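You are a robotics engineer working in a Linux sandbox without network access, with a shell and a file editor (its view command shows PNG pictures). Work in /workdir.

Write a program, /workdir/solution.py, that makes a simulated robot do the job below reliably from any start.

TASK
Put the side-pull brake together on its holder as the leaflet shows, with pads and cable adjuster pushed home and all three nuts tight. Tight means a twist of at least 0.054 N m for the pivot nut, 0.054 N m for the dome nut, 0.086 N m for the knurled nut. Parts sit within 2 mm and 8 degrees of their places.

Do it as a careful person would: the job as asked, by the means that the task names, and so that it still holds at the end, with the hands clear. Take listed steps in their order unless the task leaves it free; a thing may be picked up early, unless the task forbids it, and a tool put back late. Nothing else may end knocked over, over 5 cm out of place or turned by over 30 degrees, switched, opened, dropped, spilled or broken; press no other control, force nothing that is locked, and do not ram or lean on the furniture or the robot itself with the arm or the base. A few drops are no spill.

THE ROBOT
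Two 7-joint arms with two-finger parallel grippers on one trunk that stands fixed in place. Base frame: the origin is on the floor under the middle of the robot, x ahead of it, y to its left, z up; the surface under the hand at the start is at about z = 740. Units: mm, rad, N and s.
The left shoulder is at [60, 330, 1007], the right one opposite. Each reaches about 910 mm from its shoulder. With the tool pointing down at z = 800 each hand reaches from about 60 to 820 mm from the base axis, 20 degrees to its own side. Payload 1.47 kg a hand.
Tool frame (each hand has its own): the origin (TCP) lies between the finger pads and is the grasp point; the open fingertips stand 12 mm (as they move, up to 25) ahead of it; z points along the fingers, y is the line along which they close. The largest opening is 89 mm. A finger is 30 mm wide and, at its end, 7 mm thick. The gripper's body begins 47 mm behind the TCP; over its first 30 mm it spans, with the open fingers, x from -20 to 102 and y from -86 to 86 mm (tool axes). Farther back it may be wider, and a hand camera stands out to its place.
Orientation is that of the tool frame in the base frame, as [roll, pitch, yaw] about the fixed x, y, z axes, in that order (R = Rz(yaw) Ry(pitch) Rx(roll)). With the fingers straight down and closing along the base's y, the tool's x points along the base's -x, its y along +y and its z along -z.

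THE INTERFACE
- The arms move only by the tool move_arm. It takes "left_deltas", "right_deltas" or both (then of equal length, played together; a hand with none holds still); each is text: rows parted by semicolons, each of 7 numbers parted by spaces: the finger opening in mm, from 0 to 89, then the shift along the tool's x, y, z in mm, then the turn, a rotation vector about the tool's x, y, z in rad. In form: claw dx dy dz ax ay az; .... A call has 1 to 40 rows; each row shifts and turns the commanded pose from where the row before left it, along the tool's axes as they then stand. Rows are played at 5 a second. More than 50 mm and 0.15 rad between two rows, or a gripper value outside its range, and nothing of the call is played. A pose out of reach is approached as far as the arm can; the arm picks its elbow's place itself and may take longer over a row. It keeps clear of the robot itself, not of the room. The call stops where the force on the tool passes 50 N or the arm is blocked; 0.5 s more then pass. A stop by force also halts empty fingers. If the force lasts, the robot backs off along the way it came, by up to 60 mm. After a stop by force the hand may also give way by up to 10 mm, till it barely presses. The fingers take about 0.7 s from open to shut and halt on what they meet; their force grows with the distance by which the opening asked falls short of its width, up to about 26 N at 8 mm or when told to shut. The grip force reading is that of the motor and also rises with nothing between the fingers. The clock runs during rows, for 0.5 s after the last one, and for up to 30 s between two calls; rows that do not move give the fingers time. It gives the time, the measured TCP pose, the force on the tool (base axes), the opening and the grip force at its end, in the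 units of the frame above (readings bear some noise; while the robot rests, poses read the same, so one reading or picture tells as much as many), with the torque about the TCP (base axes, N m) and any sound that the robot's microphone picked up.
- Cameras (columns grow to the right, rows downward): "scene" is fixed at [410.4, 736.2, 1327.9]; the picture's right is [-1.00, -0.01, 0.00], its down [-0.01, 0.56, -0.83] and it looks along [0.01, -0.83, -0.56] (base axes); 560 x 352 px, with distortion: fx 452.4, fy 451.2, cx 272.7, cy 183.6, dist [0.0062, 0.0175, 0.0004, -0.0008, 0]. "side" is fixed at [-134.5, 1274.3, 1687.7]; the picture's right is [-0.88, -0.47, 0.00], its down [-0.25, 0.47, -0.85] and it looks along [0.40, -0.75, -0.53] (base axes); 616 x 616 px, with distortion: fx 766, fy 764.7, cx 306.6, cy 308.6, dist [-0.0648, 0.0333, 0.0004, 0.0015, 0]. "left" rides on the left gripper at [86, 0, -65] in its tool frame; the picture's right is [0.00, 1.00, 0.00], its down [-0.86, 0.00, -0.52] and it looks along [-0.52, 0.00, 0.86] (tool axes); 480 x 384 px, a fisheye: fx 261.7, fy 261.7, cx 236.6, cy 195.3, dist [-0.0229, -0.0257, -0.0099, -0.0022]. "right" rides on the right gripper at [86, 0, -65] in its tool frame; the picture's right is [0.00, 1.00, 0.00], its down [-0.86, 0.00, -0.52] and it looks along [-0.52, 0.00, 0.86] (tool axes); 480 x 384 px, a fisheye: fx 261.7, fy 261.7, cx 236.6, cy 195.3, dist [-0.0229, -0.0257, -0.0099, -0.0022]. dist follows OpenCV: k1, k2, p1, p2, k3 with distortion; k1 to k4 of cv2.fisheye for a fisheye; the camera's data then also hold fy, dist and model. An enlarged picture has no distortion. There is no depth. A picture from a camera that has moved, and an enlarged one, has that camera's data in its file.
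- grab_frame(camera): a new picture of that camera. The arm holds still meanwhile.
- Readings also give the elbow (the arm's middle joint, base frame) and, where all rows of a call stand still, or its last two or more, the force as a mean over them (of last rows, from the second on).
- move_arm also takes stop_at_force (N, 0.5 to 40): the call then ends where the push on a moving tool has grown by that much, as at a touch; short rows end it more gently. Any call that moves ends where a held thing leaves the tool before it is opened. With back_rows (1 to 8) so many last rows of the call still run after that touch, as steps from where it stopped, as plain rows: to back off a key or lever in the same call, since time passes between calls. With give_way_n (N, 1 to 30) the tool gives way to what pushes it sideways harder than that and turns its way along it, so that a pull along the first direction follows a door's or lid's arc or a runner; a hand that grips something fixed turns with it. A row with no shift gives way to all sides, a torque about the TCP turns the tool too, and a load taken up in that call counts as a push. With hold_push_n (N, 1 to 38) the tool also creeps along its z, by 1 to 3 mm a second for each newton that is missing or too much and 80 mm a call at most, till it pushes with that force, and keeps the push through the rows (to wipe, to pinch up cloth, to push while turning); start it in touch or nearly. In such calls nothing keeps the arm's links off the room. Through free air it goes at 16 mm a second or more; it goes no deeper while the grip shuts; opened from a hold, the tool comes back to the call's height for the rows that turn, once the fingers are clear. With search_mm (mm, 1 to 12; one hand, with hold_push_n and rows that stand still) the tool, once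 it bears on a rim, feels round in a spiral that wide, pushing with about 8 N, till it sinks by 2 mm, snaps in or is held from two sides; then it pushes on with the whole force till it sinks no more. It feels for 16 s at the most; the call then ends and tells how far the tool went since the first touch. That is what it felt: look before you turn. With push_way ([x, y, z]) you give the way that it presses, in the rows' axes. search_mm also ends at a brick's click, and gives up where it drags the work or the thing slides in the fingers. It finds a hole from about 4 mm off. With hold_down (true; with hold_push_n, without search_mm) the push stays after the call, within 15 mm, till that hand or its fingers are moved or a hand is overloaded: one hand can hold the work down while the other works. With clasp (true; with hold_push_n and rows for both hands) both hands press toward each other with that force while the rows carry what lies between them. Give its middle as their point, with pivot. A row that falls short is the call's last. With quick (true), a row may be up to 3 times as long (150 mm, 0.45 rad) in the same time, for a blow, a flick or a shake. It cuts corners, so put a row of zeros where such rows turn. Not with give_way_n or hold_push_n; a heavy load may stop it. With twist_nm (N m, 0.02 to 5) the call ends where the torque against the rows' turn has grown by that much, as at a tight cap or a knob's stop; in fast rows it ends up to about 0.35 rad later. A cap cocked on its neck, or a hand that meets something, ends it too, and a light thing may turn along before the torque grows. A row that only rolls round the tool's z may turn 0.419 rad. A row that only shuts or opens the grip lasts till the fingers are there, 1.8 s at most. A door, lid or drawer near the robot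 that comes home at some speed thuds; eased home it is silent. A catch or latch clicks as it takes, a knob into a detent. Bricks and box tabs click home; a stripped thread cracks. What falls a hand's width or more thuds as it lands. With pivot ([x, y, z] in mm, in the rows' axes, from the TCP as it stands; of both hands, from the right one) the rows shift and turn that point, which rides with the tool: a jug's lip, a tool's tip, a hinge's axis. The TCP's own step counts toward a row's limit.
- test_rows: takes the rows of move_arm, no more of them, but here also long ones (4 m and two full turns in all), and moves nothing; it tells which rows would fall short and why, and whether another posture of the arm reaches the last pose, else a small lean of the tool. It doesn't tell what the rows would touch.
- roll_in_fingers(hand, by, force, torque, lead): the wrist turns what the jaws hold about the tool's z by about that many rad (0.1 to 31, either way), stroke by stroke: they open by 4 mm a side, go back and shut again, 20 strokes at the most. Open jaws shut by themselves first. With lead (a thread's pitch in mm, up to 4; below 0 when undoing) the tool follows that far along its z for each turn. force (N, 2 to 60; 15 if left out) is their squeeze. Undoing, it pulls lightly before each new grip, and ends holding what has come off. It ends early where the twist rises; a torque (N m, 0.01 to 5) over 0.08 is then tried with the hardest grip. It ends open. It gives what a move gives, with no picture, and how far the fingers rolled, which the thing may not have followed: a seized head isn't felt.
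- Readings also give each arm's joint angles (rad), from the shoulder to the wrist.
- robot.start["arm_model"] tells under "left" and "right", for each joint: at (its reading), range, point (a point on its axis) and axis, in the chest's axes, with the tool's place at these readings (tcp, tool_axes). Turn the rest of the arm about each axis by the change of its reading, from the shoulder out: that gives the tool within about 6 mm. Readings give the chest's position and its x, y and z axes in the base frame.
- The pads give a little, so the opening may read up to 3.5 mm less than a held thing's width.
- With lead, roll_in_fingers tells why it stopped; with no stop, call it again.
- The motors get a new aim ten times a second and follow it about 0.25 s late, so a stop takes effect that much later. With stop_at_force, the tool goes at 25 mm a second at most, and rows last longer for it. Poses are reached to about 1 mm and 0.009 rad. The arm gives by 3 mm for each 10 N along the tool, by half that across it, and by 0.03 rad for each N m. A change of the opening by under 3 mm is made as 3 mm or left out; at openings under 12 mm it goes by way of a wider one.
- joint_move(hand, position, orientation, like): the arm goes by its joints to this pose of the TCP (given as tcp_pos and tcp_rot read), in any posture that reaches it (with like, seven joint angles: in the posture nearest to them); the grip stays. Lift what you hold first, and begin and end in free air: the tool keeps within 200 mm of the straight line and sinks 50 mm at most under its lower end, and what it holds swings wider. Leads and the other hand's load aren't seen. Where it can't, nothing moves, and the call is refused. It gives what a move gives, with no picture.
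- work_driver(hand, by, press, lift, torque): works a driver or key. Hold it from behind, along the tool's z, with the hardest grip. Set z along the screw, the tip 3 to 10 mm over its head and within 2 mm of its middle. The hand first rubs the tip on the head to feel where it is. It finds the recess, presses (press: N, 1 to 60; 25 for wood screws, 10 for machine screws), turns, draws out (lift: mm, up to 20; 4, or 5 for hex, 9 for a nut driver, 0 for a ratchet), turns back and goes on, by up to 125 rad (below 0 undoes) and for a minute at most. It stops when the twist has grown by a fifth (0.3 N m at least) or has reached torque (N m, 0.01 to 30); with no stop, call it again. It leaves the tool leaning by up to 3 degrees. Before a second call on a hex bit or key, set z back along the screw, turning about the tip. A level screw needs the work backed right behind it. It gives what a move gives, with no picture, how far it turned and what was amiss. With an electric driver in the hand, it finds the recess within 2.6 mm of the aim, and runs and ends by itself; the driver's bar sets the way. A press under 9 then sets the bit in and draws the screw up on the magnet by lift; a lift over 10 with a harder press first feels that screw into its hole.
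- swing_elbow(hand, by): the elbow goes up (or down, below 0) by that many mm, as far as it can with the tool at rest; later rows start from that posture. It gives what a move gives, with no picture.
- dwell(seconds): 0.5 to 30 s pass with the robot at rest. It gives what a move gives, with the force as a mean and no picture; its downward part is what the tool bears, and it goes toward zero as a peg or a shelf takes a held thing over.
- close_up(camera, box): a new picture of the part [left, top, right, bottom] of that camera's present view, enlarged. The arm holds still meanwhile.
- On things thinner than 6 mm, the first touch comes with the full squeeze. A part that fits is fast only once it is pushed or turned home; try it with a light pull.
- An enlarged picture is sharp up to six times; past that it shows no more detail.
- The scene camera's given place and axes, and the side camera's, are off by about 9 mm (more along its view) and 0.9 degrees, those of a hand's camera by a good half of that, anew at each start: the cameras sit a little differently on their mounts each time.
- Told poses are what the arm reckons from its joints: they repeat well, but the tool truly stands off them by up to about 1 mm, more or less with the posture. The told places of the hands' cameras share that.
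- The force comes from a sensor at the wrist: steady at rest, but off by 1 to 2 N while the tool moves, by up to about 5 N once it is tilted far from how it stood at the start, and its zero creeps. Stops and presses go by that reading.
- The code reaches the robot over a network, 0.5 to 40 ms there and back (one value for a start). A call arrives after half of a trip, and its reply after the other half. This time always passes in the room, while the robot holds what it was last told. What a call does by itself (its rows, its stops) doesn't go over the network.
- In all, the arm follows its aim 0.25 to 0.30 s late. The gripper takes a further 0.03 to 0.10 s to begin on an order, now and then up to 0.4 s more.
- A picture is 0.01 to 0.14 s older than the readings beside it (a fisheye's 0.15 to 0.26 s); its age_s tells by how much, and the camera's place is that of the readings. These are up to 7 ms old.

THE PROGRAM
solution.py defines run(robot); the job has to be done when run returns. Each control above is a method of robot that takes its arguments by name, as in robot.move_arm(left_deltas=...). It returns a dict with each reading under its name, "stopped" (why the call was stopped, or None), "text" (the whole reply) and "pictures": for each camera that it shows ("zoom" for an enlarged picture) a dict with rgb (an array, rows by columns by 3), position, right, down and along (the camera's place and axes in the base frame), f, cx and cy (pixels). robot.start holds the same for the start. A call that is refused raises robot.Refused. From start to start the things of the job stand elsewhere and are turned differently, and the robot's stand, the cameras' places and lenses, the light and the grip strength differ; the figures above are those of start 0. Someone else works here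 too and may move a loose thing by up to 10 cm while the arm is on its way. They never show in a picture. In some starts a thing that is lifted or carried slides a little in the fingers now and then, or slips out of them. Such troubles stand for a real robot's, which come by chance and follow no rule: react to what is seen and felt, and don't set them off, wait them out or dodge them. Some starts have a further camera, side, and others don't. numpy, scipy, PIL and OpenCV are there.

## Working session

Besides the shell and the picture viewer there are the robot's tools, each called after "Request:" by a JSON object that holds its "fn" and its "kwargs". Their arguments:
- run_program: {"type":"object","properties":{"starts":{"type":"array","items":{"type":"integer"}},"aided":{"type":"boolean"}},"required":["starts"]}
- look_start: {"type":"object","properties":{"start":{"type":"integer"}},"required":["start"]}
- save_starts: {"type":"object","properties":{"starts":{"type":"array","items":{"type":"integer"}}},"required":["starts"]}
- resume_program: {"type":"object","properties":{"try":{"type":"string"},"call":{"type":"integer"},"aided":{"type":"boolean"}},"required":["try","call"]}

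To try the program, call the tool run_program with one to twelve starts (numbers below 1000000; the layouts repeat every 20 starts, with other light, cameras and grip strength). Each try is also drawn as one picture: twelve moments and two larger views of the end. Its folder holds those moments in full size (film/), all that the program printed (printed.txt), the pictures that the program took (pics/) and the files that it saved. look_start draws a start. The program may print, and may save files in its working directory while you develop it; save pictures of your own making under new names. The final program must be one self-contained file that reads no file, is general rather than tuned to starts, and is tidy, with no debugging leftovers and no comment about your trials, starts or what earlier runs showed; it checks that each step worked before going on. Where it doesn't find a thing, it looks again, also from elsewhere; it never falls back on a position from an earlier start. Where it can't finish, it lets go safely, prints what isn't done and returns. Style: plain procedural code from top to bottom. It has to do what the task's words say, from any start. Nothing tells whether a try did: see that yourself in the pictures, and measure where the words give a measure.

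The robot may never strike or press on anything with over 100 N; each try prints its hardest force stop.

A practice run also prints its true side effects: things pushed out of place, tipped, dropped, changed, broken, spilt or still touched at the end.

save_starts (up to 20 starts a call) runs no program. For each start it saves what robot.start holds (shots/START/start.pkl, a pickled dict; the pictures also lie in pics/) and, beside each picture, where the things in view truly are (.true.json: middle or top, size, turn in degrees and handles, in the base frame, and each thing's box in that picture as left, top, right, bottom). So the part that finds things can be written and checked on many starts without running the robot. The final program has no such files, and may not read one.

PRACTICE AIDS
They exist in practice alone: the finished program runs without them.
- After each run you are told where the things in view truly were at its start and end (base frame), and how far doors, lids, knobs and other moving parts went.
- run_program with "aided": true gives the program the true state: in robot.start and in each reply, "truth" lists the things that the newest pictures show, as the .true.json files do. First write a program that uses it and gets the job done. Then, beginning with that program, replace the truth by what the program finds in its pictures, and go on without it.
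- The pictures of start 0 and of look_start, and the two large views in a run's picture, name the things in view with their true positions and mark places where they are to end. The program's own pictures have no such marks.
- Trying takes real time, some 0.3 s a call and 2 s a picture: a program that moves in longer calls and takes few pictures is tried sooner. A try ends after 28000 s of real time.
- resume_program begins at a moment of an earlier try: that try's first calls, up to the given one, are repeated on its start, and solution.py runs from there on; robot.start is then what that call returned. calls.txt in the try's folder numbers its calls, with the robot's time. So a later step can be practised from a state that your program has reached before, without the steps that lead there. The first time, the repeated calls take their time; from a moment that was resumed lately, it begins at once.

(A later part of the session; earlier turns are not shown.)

```bash
cd /workdir && cat src/e_look.py src/g_plan.py
```

```text
# ---------------------------------------------------------------- looking

def camera(hand):
    return tool(hand) @ hand.mount


def picture(hand, window):
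    """An enlarged picture of a window of the hand's camera; also brings the tool's reading in line with it."""
    shot = world.robot.close_up(camera=hand.name, box=[float(v) for v in window])["pictures"]["zoom"]
    u, _, v = np.linalg.svd(np.c_[shot["right"], shot["down"], shot["along"]])
    view = {key: shot[key] for key in ("rgb", "f", "cx", "cy")}
    view.update(told=frame(shot["position"], u @ v), opening=width(hand))
    view["cam"] = view["told"] @ hand.lens
    view["tool"] = view["cam"] @ inv(hand.mount)
    before, told = tool(hand), told_tool(hand)
    hand.bias = frame(view["tool"][:3, 3] - told[:3, 3], view["tool"][:3, :3] @ told[:3, :3].T)
    hand.aim = tool(hand) @ inv(before) @ hand.aim
    return view


def look(hand, point, half):
    """An enlarged picture of about half mm to each side of a point."""
    lens = hand.fisheye
    at = apply(inv(camera(hand)), point)
    angle = np.arctan2(np.hypot(at[0], at[1]), at[2])
    radius = lens["f"] * angle * (1 + lens["dist"][0] * angle ** 2 + lens["dist"][1] * angle ** 4)
    rows, columns = lens["rgb"].shape[:2]
    reach = float(np.clip(lens["f"] * half / np.linalg.norm(at), 36, rows / 2 - 20))
    u, v = np.clip(unit(at[:2]) * radius + (lens["cx"], lens["cy"]), reach, (columns - reach, rows - reach))
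    return picture(hand, (u - reach, v - reach, u + reach, v + reach))


def own_fingers(hand, view):
    """The hand's fingers as covers for outline."""
    if "fingers" not in view:
        view["fingers"] = [finger_model(view["opening"]), knuckle_model(view["opening"])]
        for model in view["fingers"]:
            model["slack"] = -0.5
    return [(model, inv(hand.mount)) for model in view["fingers"]]


def vantage(hand, point, yaw, distance, lean=0.0, above=0.25):
    """The tool frame from which the camera sees point at this distance, a little clear of the fingers."""
    T = turn(Z, yaw) @ turn(Y, lean) @ DOWN
    return shift(*point - apply(T @ hand.mount, distance * unit((0, -above, 1)))) @ T


def go_look(hand, point, half, distance=220.0, yaws=(0, 0.8, 1.6, 2.4, 3.1), above=0.25):
    """Takes the open hand to the first vantage in reach and looks at a point of the site; None if there is none."""
    take_turn(hand)
    point = apply(hand.site, point)
    for lean in (0.0, -0.25):
        for yaw in yaws:
            goal = vantage(hand, point, hand.side * yaw, distance, lean, above)
            if clear_of_leaflet(hand, goal) and reachable(hand, route(hand, hand.aim, goal)):
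                travel(hand, goal, 89.0)
                return look(hand, point, half)
    return None


def chroma(rgb):
    """Lightness, red over green and green over blue, as logarithms."""
    c = np.log(cv2.GaussianBlur(rgb.astype(np.float32), (0, 0), 1.0) + 12)
    return np.stack([c.mean(2), c[..., 0] - c[..., 1], c[..., 1] - c[..., 2]], -1)


def spot_holder(view, top):
    """The middle and the heading of the blue plate in a wide view, or None."""
    warmth, best = chroma(view["rgb"])[..., 1:].sum(2), None
    for level in np.arange(-0.7, 0.25, 0.1):
        blue = cv2.morphologyEx((warmth < level).astype(np.uint8), cv2.MORPH_OPEN, np.ones((3, 3)))
        for contour in cv2.findContours(blue, cv2.RETR_EXTERNAL, cv2.CHAIN_APPROX_NONE)[0]:
            points = on_level(view, contour[:, 0], top)[:, :2].astype(np.float32)
            middle, size, angle = cv2.minAreaRect(points)
            filled = cv2.contourArea(points) / max(np.prod(size), 1)
            misfit = abs(min(size) - 126) + abs(max(size) - 138) + 100 * (1 - filled)
            if misfit < 65 and (best is None or misfit < best[0]):
                best = misfit, np.array(middle), np.radians(angle + (90 if size[0] > size[1] else 0))
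    return best and best[1:]


def find_site(hand):
    """Roughly where the holder stands, looked for from above."""
    board_top = 740 + BOARD_THICK
    for x, y in ((400, 60), (320, 160), (480, 160), (400, -80)):
        move(hand, stance((x, hand.side * y, 1020), 0))
        seen = spot_holder(picture(hand, (60, 5, 415, 360)), board_top + PLATE_TOP)
        if seen is None:
            continue
        view = look(hand, (*seen[0], board_top + PLATE_TOP), 105)
        tries = []
        for angle in seen[1] + np.arange(4) * np.pi / 2:
            S = shift(*seen[0], board_top) @ turn(Z, angle) @ shift(14, -6)
            q, quality = fit(lambda q: [(view, HOLDER, inv(view["cam"]) @ S @ nudge(q), own_fingers(hand, view))],
                             np.zeros(6), (8, 8, 8, 0.01, 0.01, 0.05), (40, 30, 20, 14, 9, 6, 4, 3))
            tries.append((quality, S @ shift(*q[:3]) @ turn(Z, q[5])))
        quality, S = max(tries, key=lambda t: t[0])
        if quality > 0.55:
            return S, view
    raise Trouble("the holder was not found")


def calibrate(hand):
    """Finds how the camera really sits on the hand, from the holder seen all round and from the fingers."""
    take_turn(hand)
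    S, first = find_site(hand)
    middle = apply(S, (-14, 6, 25))
    holder_views, finger_views = [first], []
    for yaw, distance, opening in ((0, 210, 89), (1.5, 260, 60), (3.0, 210, 30)):
        goal = vantage(hand, middle, hand.side * yaw, distance)
        if reachable(hand, [goal]):
            hand.opening = opening
            move(hand, goal)
            holder_views.append(look(hand, middle, 90))
            finger_views.append(look(hand, apply(tool(hand), (0, 0, tip(opening))), 18 + opening / 2))
    if len(finger_views) < 2:
        raise Trouble("the holder could not be seen from all round")
    fingers = [(finger_model(v["opening"]), knuckle_model(v["opening"])) for v in finger_views]

    # The parameters: the camera's error (6), the site's (4), the fingers' (3) and that of each posture (3 each).
    def holder_sights(q):
        site = S @ shift(*q[6:9]) @ turn(Z, q[9])
        return [(v, HOLDER, inv(shift(*error) @ v["told"] @ nudge(q[:6])) @ site, own_fingers(hand, v))
                for v, error in zip(holder_views, q[13:].reshape(-1, 3))]

    def finger_sights(q):
        T = inv(shift(*q[10:13]) @ LENS @ nudge(q[:6]))
        return [(v, f, T, [(k, T)]) for v, (f, k) in zip(finger_views, fingers)]

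    spread = np.r_[8, 8, 8, 0.01, 0.01, 0.01, 10, 10, 10, 0.02, 1.5, 0.5, 1.5, np.full(3 * len(holder_views), 0.3)]
    q, _ = fit(holder_sights, 0 * spread, spread, (60, 45, 30, 20, 14, 9, 6), 8)
    # Turning about the upright leaves the camera's height on the hand open; only the fingers show it.
    higher = np.zeros(len(q))
    higher[:3], higher[8] = -LENS[2, :3], 1
    tries = [fit(lambda h: finger_sights(q + h * higher), [start], [4], (14, 9, 6), 8) for start in range(-32, 33, 4)]
    q = q + max(tries, key=lambda t: t[1])[0] * higher
    hand.mount = LENS @ nudge(q[:6])
    q, quality = fit(lambda q: holder_sights(q) + finger_sights(q), q, spread, (16, 11, 7, 5, 3, 3), 6)
    quality = min(quality, fit(finger_sights, q, 1e-3 * spread, (3,))[1])
    note("calibrated", hand.name, len(holder_views), (q[:13] * np.r_[1, 1, 1, 1e3, 1e3, 1e3, 1, 1, 1, 1e3, 1, 1, 1]).round(1), round(quality, 2), (S @ shift(*q[6:9]))[:3, 3].round(2))
    if quality < 0.35:
        raise Trouble("the camera could not be calibrated")
    hand.lens, hand.mount = nudge(q[:6]), shift(*q[10:13]) @ LENS @ nudge(q[:6])
    hand.site = S @ shift(*q[6:9]) @ turn(Z, q[9])
    grid = np.mgrid[-170:91:10, -230:231:10, 0:1].reshape(3, -1).T
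    grid = apply(hand.site, grid[np.abs(grid[:, :2] - (-14, 6)).max(1) > 85])
    samples = []
    for view in holder_views + [look(hand, middle, 130)]:
        uv = pixels(dict(view, cam=view["told"] @ hand.lens), grid).astype(int)
        uv = uv[((uv >= 0) & (uv < view["rgb"].shape[1::-1])).all(1)]
        samples.append(chroma(view["rgb"])[uv[:, 1], uv[:, 0]])
    hand.board = np.median(np.concatenate(samples), 0)


# ---------------------------------------------------------------- choosing grips

MAP_CORNER, MAP_SIZE = np.array([-340, -440]), (880, 640)

# Where a part may be gripped: the point between the pads, the heading of the fingers' flat side (degrees), the
# part's width there, how far the fingertips reach past the point, and a cost.
GRIPS = {
    "spacer": [((0, 0, 4), a, 18, 2.5, 0) for a in range(0, 180, 15)],
    "knurled": [((0, 0, 4), a, 16, 1.8, 0) for a in range(0, 180, 15)],
    "nut": [((0, 0, 2.5), a, 10, 1.6, 0) for a in (0, 60, 120)],
    "dome": [((0, 0, 2.5), a, 10, 1.6, 0) for a in (0, 60, 120)],
    "spring": [((1.4, 0, 3), 90, 18.8, 3, 0)],
    "red": [((0, 0, 3), 76, 17.9, 3.8, 0), ((0.8, 29, 3), 93, 13.1, 3.8, 2),
            ((-7.6, -15.5, 3), 64, 17.3, 3.8, 1), ((-13.5, -23.3, 3), 44, 16.9, 3.8, 1.5),
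            ((-18.5, -26.7, 3), 33, 17.5, 3.8, 2.5)],
    "silver": [((-13.8, 23.2, 3), 137, 17, 3.8, 0), ((-18.5, 26.7, 3), 147, 17.5, 3.8, 1),
               ((25.5, 33, 3), 70, 13.6, 3.8, 1)],
    "pad": [((0, 0, 38), 90, 13, 4, 0)],
    "adjuster": [((17.2, 0, 0), 0, 13, 2.5, 0)],
}
for kind, across in (("brass", 16.6), ("nylon", 16.8), ("steel", 14.8)):
    GRIPS[kind] = [((0, 0, 1), a, across, depth, cost) for a in range(0, 180, 15) for depth, cost in ((3.3, 0), (1, 3))]

# Where a part may be gripped from any slant, to be moved or turned over: the point, the heading and the width.
HANDLES = {kind: [GRIPS[kind][0][:3]] for kind in ROUND + ("spring",)}
HANDLES["nut"] = HANDLES["dome"] = [((0, 0, 2.5), a, 11.6 if a % 60 else 10) for a in range(0, 180, 30)]
HANDLES["pad"] = [((0, 0, 32), 90, 13), ((2, 0, 32), 0, 11.5)]
HANDLES["adjuster"] = [((6.5, 0, 0), 0, 13)]
HANDLES["red"] = [((0, 0, 3), 76, 17.9), ((SHOE_X, -21.8, 14), 0, 8.5), ((SHOE_X, -21.8, -9), 0, 8.5),
                  ((SHOE_X, -26.1, 3), 0, 17)]
HANDLES["silver"] = [((30, 56.5, 2.8), 90, 12), ((SHOE_X, 21.8, -9), 0, 8.5), ((SHOE_X, 26.1, 3), 0, 17)]
RESTS = {"red": swing((-0.28, -0.03, 0.96), Z), "silver": swing((-0.33, 0.22, 0.92), Z)}


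def relief(without):
    """Height maps of the site without one part: widened a little, and widened by a comfortable margin."""
    cells = np.mgrid[:MAP_SIZE[0], :MAP_SIZE[1]][::-1].transpose(1, 2, 0) + MAP_CORNER
    heights = floor_at(cells).astype(np.float32)
    shape = placed(world.holder.pose, HOLDER["shape"][1:]) + RACK["shape"]
    for part in world.parts:
        if part is not without and part.pose is not None:
            shape = shape + placed(part.pose, part.model["shape"])
    bands = [loft[k:k + 2].reshape(-1, 3) for loft in shape for k in range(len(loft) - 1)]
    tops = np.full(MAP_SIZE, -99, np.float32)
    for band in sorted(bands, key=lambda b: b[:, 2].max()):
        cv2.fillConvexPoly(tops, cv2.convexHull(np.round(band[:, :2] - MAP_CORNER).astype(np.int32)), band[:, 2].max())
    heights = np.maximum(heights, tops)
    return [np.maximum(cv2.dilate(heights, cv2.getStructuringElement(cv2.MORPH_ELLIPSE, (n, n))),
                       leaflet_at(cells, margin)) for n, margin in ((3, 2), (9, 12))]


def overlap(heights, points):
    """How far points would have to rise to be clear of a height map."""
    cell = np.clip(np.round(points[:, 1::-1] - MAP_CORNER[::-1]).astype(int), 0, np.array(MAP_SIZE) - 1)
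    return float((heights[cell[:, 0], cell[:, 1]] - points[:, 2]).max())


def crowding(maps, points):
    """The cost of how near the hand comes to other things."""
    tight, roomy = overlap(maps[0], points), overlap(maps[1], points)
    return 30 * max(tight - 0.3, 0) + 1.5 * max(tight + 1, 0) + 0.6 * min(max(roomy - max(tight, 0), 0), 8)


def lean_of(T):
    """How many degrees a tool frame is from pointing straight down."""
    return 180 - np.degrees(tilt(T))


def awkwardness(hand, T):
    """The cost of a tool frame's lean and of its yaw."""
    lean, yaw = lean_of(T), hand.side * yaw_of(hand, T)
    return (lean / 25) ** 2 + 100 * max(lean - 66, 0) + 3 * max(0.2 - yaw, 0) + 2 * max(yaw - 3.3, 0)


def flipped(kind, T):
    middle = MODELS[kind]["middle"]
    return T @ shift(*middle) @ turn(X, np.pi) @ shift(*-middle)


def righted(kind, T):
    """The most upright of the poses that look the same as T."""
    if kind == "adjuster":
        up = T[2, :3]
        return T @ turn(X, np.arctan2(-up[1], up[2]))
    if T[2, 2] < 0 and kind not in ARMS + ("dome",):
        T = flipped(kind, T)
    if kind in ROUND and tilt(T) > 0.02:
        T = T @ turn(Z, heading(T[2, :2]))
    return T


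def twins(kind, T):
    """Poses that look the same as T and give other slanted grips."""
    if kind in ROUND and tilt(T) < 0.1:
        return [T @ turn(Z, a) for a in np.arange(4) * np.pi / 4]
    return [T, flipped(kind, T)] if tilt(T) > 0.6 and kind not in ARMS + ("dome", "adjuster") else [T]


def grip_frame(point, yaw, gap, depth, pitch=0.0, aside=0.0):
    return (shift(*point) @ turn(Z, np.radians(yaw)) @ turn(Y, np.radians(pitch)) @ DOWN
            @ shift(aside, 0, depth - tip(gap)))


def fitting_grips(kind):
    """Grips (tool frame in the part's frame, width, cost) with which a part can be fitted."""
    variants = [(0, 0, 0)]
    if kind in ARMS:
        variants += [(pitch, 0, 3) for pitch in (-7, 7)]
    elif kind in WASHERS + ("spacer", "pad"):
        variants += [(0, aside, 1.5 + abs(aside) / 6) for aside in (-11, -6, 6, 11)]
    grips = [(grip_frame(point, yaw + half, gap, depth, pitch, aside), gap, cost + extra)
             for point, yaw, gap, depth, cost in GRIPS[kind] for half in (0, 180) for pitch, aside, extra in variants]
    # A hole that lies far beyond the fingers, and to one side, is hidden from the camera.
    return [(G, gap, cost + 4 * (inv(G)[0, 3] < -20 and abs(inv(G)[1, 3]) > 9)) for G, gap, cost in grips]


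def handling_grips(kind):
    """Grips with which a part can be moved, and in which only the pads touch it."""
    grips, depths = [], (4, 6) if kind in ARMS else (1, 3) if kind in WASHERS else (2, 4)
    for point, yaw, gap in HANDLES[kind]:
        middles, halves = hand_boxes(gap + 1.5)
        for half, pitch, depth, aside in product((0, 180), range(-165, 181, 15), depths, (-12.5, -8, 0, 8, 12.5)):
            G = grip_frame(point, yaw + half, gap, depth, pitch, aside)
            if not (np.abs(apply(inv(G), MODELS[kind]["points"])[:, None] - middles) < halves).all(2).any():
                grips.append((G, gap, abs(aside) / 12 + 2 * (depth == depths[0])))
    return grips


def takeable(hand, pose, grips, maps):
    """The grips that reach a part at this pose, each with its cost and its opening, cheapest first."""
    found = []
    for G, gap, cost in grips:
        T = pose @ G
        cost += awkwardness(hand, T)
        if cost < 40 and abs(T[2, 1]) < 0.6:
            extra, opening = min((extra + crowding(maps, apply(T, hand_points(opening))), opening)
                                 for opening, extra in ((round(gap + 8), 0), (round(gap + 4), 2.5)))
            found.append((cost + extra, G, gap, opening))
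    return sorted((f for f in found if f[0] < 40), key=lambda f: f[0])


def seat_turns(part):
    """The poses on its seat that are all right for a part."""
    if part.kind in ROUND + NUTS:
        return [seat_of(part) @ turn(Z, a) for a in np.arange(24) * np.pi / 12]
    return [seat_of(part)]


def fitting_plans(hand, part, maps):
    """Ways for a hand to take a part and fit it."""
    plans, best_yaw = [], 3.1 if part.kind in NUTS and hand.side > 0 else 1.6
    for cost, G, gap, opening in takeable(hand, part.pose, fitting_grips(part.kind), maps)[:60]:
        points = apply(G, hand_points(gap + 6))
        options = []
        for S in seat_turns(part):
            lift = max(overlap(maps[0], apply(S, points)) + 0.5, 0) if part.kind in WASHERS else 0
            S = raised(S, min(lift, 3.5))
            yaw = hand.side * yaw_of(hand, S @ G)
            options.append((crowding(maps, apply(S, points)) + awkwardness(hand, S @ G) + abs(yaw - best_yaw), S))
        extra, S = min(options, key=lambda o: o[0])
        plans.append(SimpleNamespace(hand=hand, cost=cost + extra, pose=part.pose, grip=G, gap=gap, opening=opening,
                                     goal=S, fits=True))
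    return plans


def free_spot(maps, near, radius):
    """The nearest place on the bare board with room around it."""
    bare = (np.abs(maps[0]) < 0.01).astype(np.uint8)
    room = cv2.distanceTransform(bare, cv2.DIST_L2, 3)
    cells = np.argwhere(room >= min(radius, room.max()))[:, ::-1] + MAP_CORNER
    return np.r_[cells[np.linalg.norm(cells - near[:2], axis=1).argmin()], 0]


def grounded(part, pose):
    """The same turn of a part, with its middle over the origin and its lowest point at height 0."""
    return shift(*-np.r_[centre(part.model, pose)[:2], apply(pose, part.model["points"])[:, 2].min()]) @ pose


def moving_plans(hand, part, maps, grips, stands, drop):
    """Ways for a hand to take a part and let it go on a free spot, or at most drop mm over it.

    stands(pose, grip) lists how the part may be turned then, each with a cost.
    """
    ways, plans = [], []
    for pose in twins(part.kind, part.pose):
        for cost, G, gap, opening in takeable(hand, pose, grips, maps):
            for U, extra in stands(pose, G):
                U = grounded(part, U)
                lift = max(1 - apply(U @ G, hand_points(gap + 8))[:, 2].min(), 0)
                extra += lift / 2 + 50 * max(lift - drop, 0)
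                ways.append(SimpleNamespace(hand=hand, cost=cost + extra, pose=pose, grip=G, gap=gap, opening=opening,
                                            goal=raised(U, lift), fits=False))
    spot = free_spot(maps, centre(part.model, part.pose), part.model["radius"] + 22)
    for way in sorted(ways, key=lambda w: w.cost + (lean_of(w.goal @ w.grip) / 25) ** 2)[:40]:
        for angle in np.arange(12) * np.pi / 6:
            goal = shift(*spot) @ turn(Z, angle) @ way.goal
            T = goal @ way.grip
            outward = T[:2, 2] @ unit((1, -0.5 * hand.side))
            cost = way.cost + awkwardness(hand, T) + crowding(maps, apply(T, hand_points(way.gap + 8))) - 2 * outward
            plans.append(SimpleNamespace(**dict(vars(way), cost=cost, goal=goal)))
    return plans


def turning_plans(hand, part, maps):
    """Ways to set a part down upright, or so nearly that it tips the right way."""
    leans, drop = {"pad": ((0,), 0.5), "dome": ((0, 15, 30), 6)}.get(part.kind, ((0, 20, 40), 14))
    rest = RESTS.get(part.kind, np.eye(4))

    def stands(_, G):
        toward_upright = rotvec(swing((rest @ G)[:3, 2], -Z)) / max(lean_of(rest @ G), 1)
        return [(turn(toward_upright, lean) @ rest, lean / 12) for lean in leans
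                if 0 <= lean_of(rest @ G) - lean < 66]

    grips = [grip for grip in handling_grips(part.kind) if lean_of(rest @ grip[0]) < 66 + leans[-1]]
    return moving_plans(hand, part, maps, grips, stands, drop)


def shifting_plans(hand, part, maps):
    """Ways to set a part down as it lies where there is more room, its top or its shoe toward the robot."""
    plans = moving_plans(hand, part, maps, handling_grips(part.kind), lambda pose, _: [(pose, 0)], 4)
    for plan in plans:
        plan.cost += 4 + 4 * (-plan.goal[0, 0] if part.kind in ARMS else plan.goal[0, 2])
    return plans


def alike(hand, T, others):
    """How many of the pairs (hand, tool frame) are close to this one."""
    return sum(h is hand and np.linalg.norm(rotvec(inv(F) @ T)) < 0.3 and np.linalg.norm((F - T)[:3, 3]) < 30
               for h, F in others)


def choose(part, planner, limit):
    """The cheapest plan that is in a hand's reach, or None; grips that have been tried count against a plan."""
    maps = relief(part)
    plans = []
    for hand in world.hands:
        across = max(-hand.side * apply(hand.site, centre(part.model, part.pose))[1], 0)
        for plan in planner(hand, part, maps):
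            if plan.cost < limit:
                plan.cost += (across / 40 + 0.5 * (hand is not world.busy)
                              + 3 * alike(hand, hand.site @ plan.pose @ plan.grip, part.tried))
                plans.append(plan)
    failed = []
    for plan in sorted(plans, key=lambda p: p.cost):
        hand = plan.hand
        start, end = hand.site @ plan.pose @ plan.grip, hand.site @ plan.goal @ plan.grip
        if alike(hand, start, failed) or alike(hand, end, failed):
            continue
        take_turn(hand)
        there = route(hand, hand.aim, start @ shift(z=-HOVER)) + [start]
        if not reachable(hand, there):
            failed.append((hand, start))
        elif not reachable(hand, there + route(hand, start, end)):
            failed.append((hand, end))
        else:
            part.tried.append((hand, start))
            note("PLAN", planner.__name__, part.name, hand.name, round(plan.cost, 1), plan.opening, plan.grip[:3, 3].round(1), "yaws", round(yaw_of(hand, start), 2), round(yaw_of(hand, end), 2), "leans", np.degrees(np.arccos(-np.clip([start[2, 2], end[2, 2]], -1, 1))).round(), "z", plan.goal[2, 3].round(1), "unreachable", len(failed))
            return plan
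    note("no plan", planner.__name__, len(plans), len(failed))
    return None
```

```bash
cd /workdir && cat mock.py; FINAL=1 timeout 280 python3 mock.py 2 0.1 | tail -20
```

```text
"""Crude offline mock: exercises control flow only (vision is stubbed)."""
import sys,random
exec(open('dev.py').read())
import os
if os.environ.get('FINAL'): exec(open('solution.py').read())
seed=int(sys.argv[1]); PF=float(sys.argv[2]); random.seed(seed)
def snd(): return ''
LIMIT=[0,0]
if len(sys.argv)>3: import os as _os; exec(open(sys.argv[3]).read())
def note(*w): print('%.0f'%world.reply['clock'],*w)
SITE=shift(535,30,749)
class Robot:
    class Refused(Exception): pass
    def __init__(s):
        s.T={'left':stance((377,267,1100),0),'right':stance((446,-121,995),0)}; s.w={'left':88.,'right':88.}; s.clock=0; s.turned=0; s.m=0; s.f=np.zeros(3)
        s.j7={'left':random.choice([-2,2]),'right':-2}
        s.start=s.reply()
    def joint_move(s,hand,position,orientation,like):
        s.T[hand]=frame(position,Rotation.from_euler('xyz',orientation).as_matrix()); s.j7[hand]=-2; return s.reply()
    def reply(s,stopped=None):
        r=dict(clock=s.clock,stopped=stopped,text='every row is in reach',pictures={h:dict(f=261.7,cx=236,cy=195,dist=[0,0,0,0],rgb=np.zeros((384,480,3),np.uint8)) for h in s.T})
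        for h,T in s.T.items():
            r[h+'_tcp_pos']=T[:3,3].round(1); r[h+'_tcp_rot']=Rotation.from_matrix(T[:3,:3]).as_euler('xyz'); r[h+'_ft_force']=s.f*1; r[h+'_moment']=[0,0,s.m]; r[h+'_gripper_width']=s.w[h]; r[h+'_grasp_force']=0; r[h+'_joint angles']=[0,0,0,0,0,0,s.j7[h]]
        return r
    def test_rows(s,**k):
        t=list(k.values())[0].split(';'); assert len(t)<=40
        return dict(text='every row is in reach' if random.random()>PF*2 else 'no')
    def move_arm(s,**k):
        h='left' if 'left_deltas' in k else 'right'; rows=[np.array(r.split(),float) for r in k[h+'_deltas'].split(';')]; assert len(rows)<=40
        for r in rows:
            assert 0<=r[0]<=89 and np.linalg.norm(r[1:4])<=50,r
            assert np.linalg.norm(r[4:])<=0.15 or (np.abs(r[4:6]).max()<0.02 and abs(r[6])<=0.419),r
            s.T[h]=s.T[h]@nudge(r[1:]); s.clock+=0.2
            if r[0]>0: s.w[h]=r[0]; s.m=0
            elif s.w[h]>GAP[0]+1: s.w[h]=GAP[0] if random.random()>PF else 0
            if s.m: s.m=min(s.m+0.02,0.13)
            elif TI[0] and r[0]==0 and abs(r[6])>0.03: s.m=0.06
            if 'twist_nm' in k:
                s.turned+=abs(r[6])
                if s.turned>25: s.turned=0; s.m=0.06; TI[0]=1; return s.reply('the torque grew')
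        if 'search_mm' in k: assert len(k['push_way'])==3
        s.clock+=0.5
        if 'stop_at_force' in k and random.random()<PF: return s.reply('as much as was asked')
        if random.random()<PF/10: return s.reply('force')
        return s.reply()
    def close_up(s,camera,box):
        C=s.T[camera]@LENS; assert box[0]>=0 and box[2]<=480 and box[1]>=0 and box[3]<=384,box
        return dict(pictures=dict(zoom=dict(rgb=np.full((120,120,3),100,np.uint8),f=150.,cx=60,cy=60,position=C[:3,3],right=C[:3,0],down=C[:3,1],along=C[:3,2])))
GAP=[10]; TI=[0]
_choose=choose
def choose(p,pl,lim):
    plan=_choose(p,pl,lim)
    TI[0]=0
    if plan: GAP[0]=plan.gap
    return plan
_picture=picture
def picture(h,w):
    v=_picture(h,w); v['n']=0; return v
def fit(sights,start,spread,*a,**k):
    sights(np.array(start,float)); return np.array(start,float),(0.8 if random.random()>PF else 0.1)
def spot_holder(v,top): return np.array([521.,36.]),0.
def find_site(hand): move(hand,stance((400,0,1020),0)); return SITE,look(hand,SITE[:3,3],100)
def colour_match(*a): return 0.8
def likeness(h,v,c): return np.ones(v['rgb'].shape[:2],np.float32)
WHERE={'spacer':shift(108,145,0)@turn(Y,np.pi/2),'red':shift(0,-140,14),'silver':shift(-100,-200,22),'knurled':shift(-105,-20,0),'pad':shift(-210,165,-3.5)@turn(X,np.pi/2)}
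def truth_of(part):
    if part.last is not None and -180<part.last[0]<100 and abs(part.last[1])<240: return shift(*part.last[:2],{'red':14,'silver':22}.get(part.kind,0))
    return WHERE.get(part.kind,part.home)
def blobs(hand,view,colour,radius): return [(0.8,centre(p.model,truth_of(p))) for p in world.parts if p.pose is None and COLOURS[p.kind]==colour]
def recognise(hand,part,views,guess,upset=False):
    T=truth_of(part); return ((0.8 if np.linalg.norm((centre(part.model,T)-guess)[:2])<20 and random.random()>PF else 0.1),T)
_fl=find_leaflet
def find_leaflet(v): _fl(v); world.leaflet=shift(160,0,-9)
R=Robot(); run(R); print('clock',R.clock)
Trouble: the pivot nut is not in the fingers.
Trouble: the pivot nut is not in the fingers.
The pivot nut is fitted.
The dome nut is fitted.
Trouble: the red arm's pad is not in the fingers.
Trouble: force.
Trouble: force.
Trouble: the fingers could not get round the red arm's pad.
The red arm's pad is fitted.
Trouble: the silver arm's pad is not in the fingers.
Trouble: force.
Trouble: the fingers could not get round the silver arm's pad.
The silver arm's pad is fitted.
Trouble: the cable adjuster is not in the fingers.
Trouble: the cable adjuster cannot be gripped as it lies.
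Trouble: the cable adjuster cannot be gripped as it lies.
Trouble: the cable adjuster cannot be gripped as it lies.
Trouble: the cable adjuster cannot be gripped as it lies.
Not finished: the cable adjuster cannot be gripped as it lies. Not fitted: cable adjuster, cable washer, knurled nut
clock 1291.300000000118
```

```bash
cd /workdir && cp solution.py solution_v049.py
```

```text
(no output)
```

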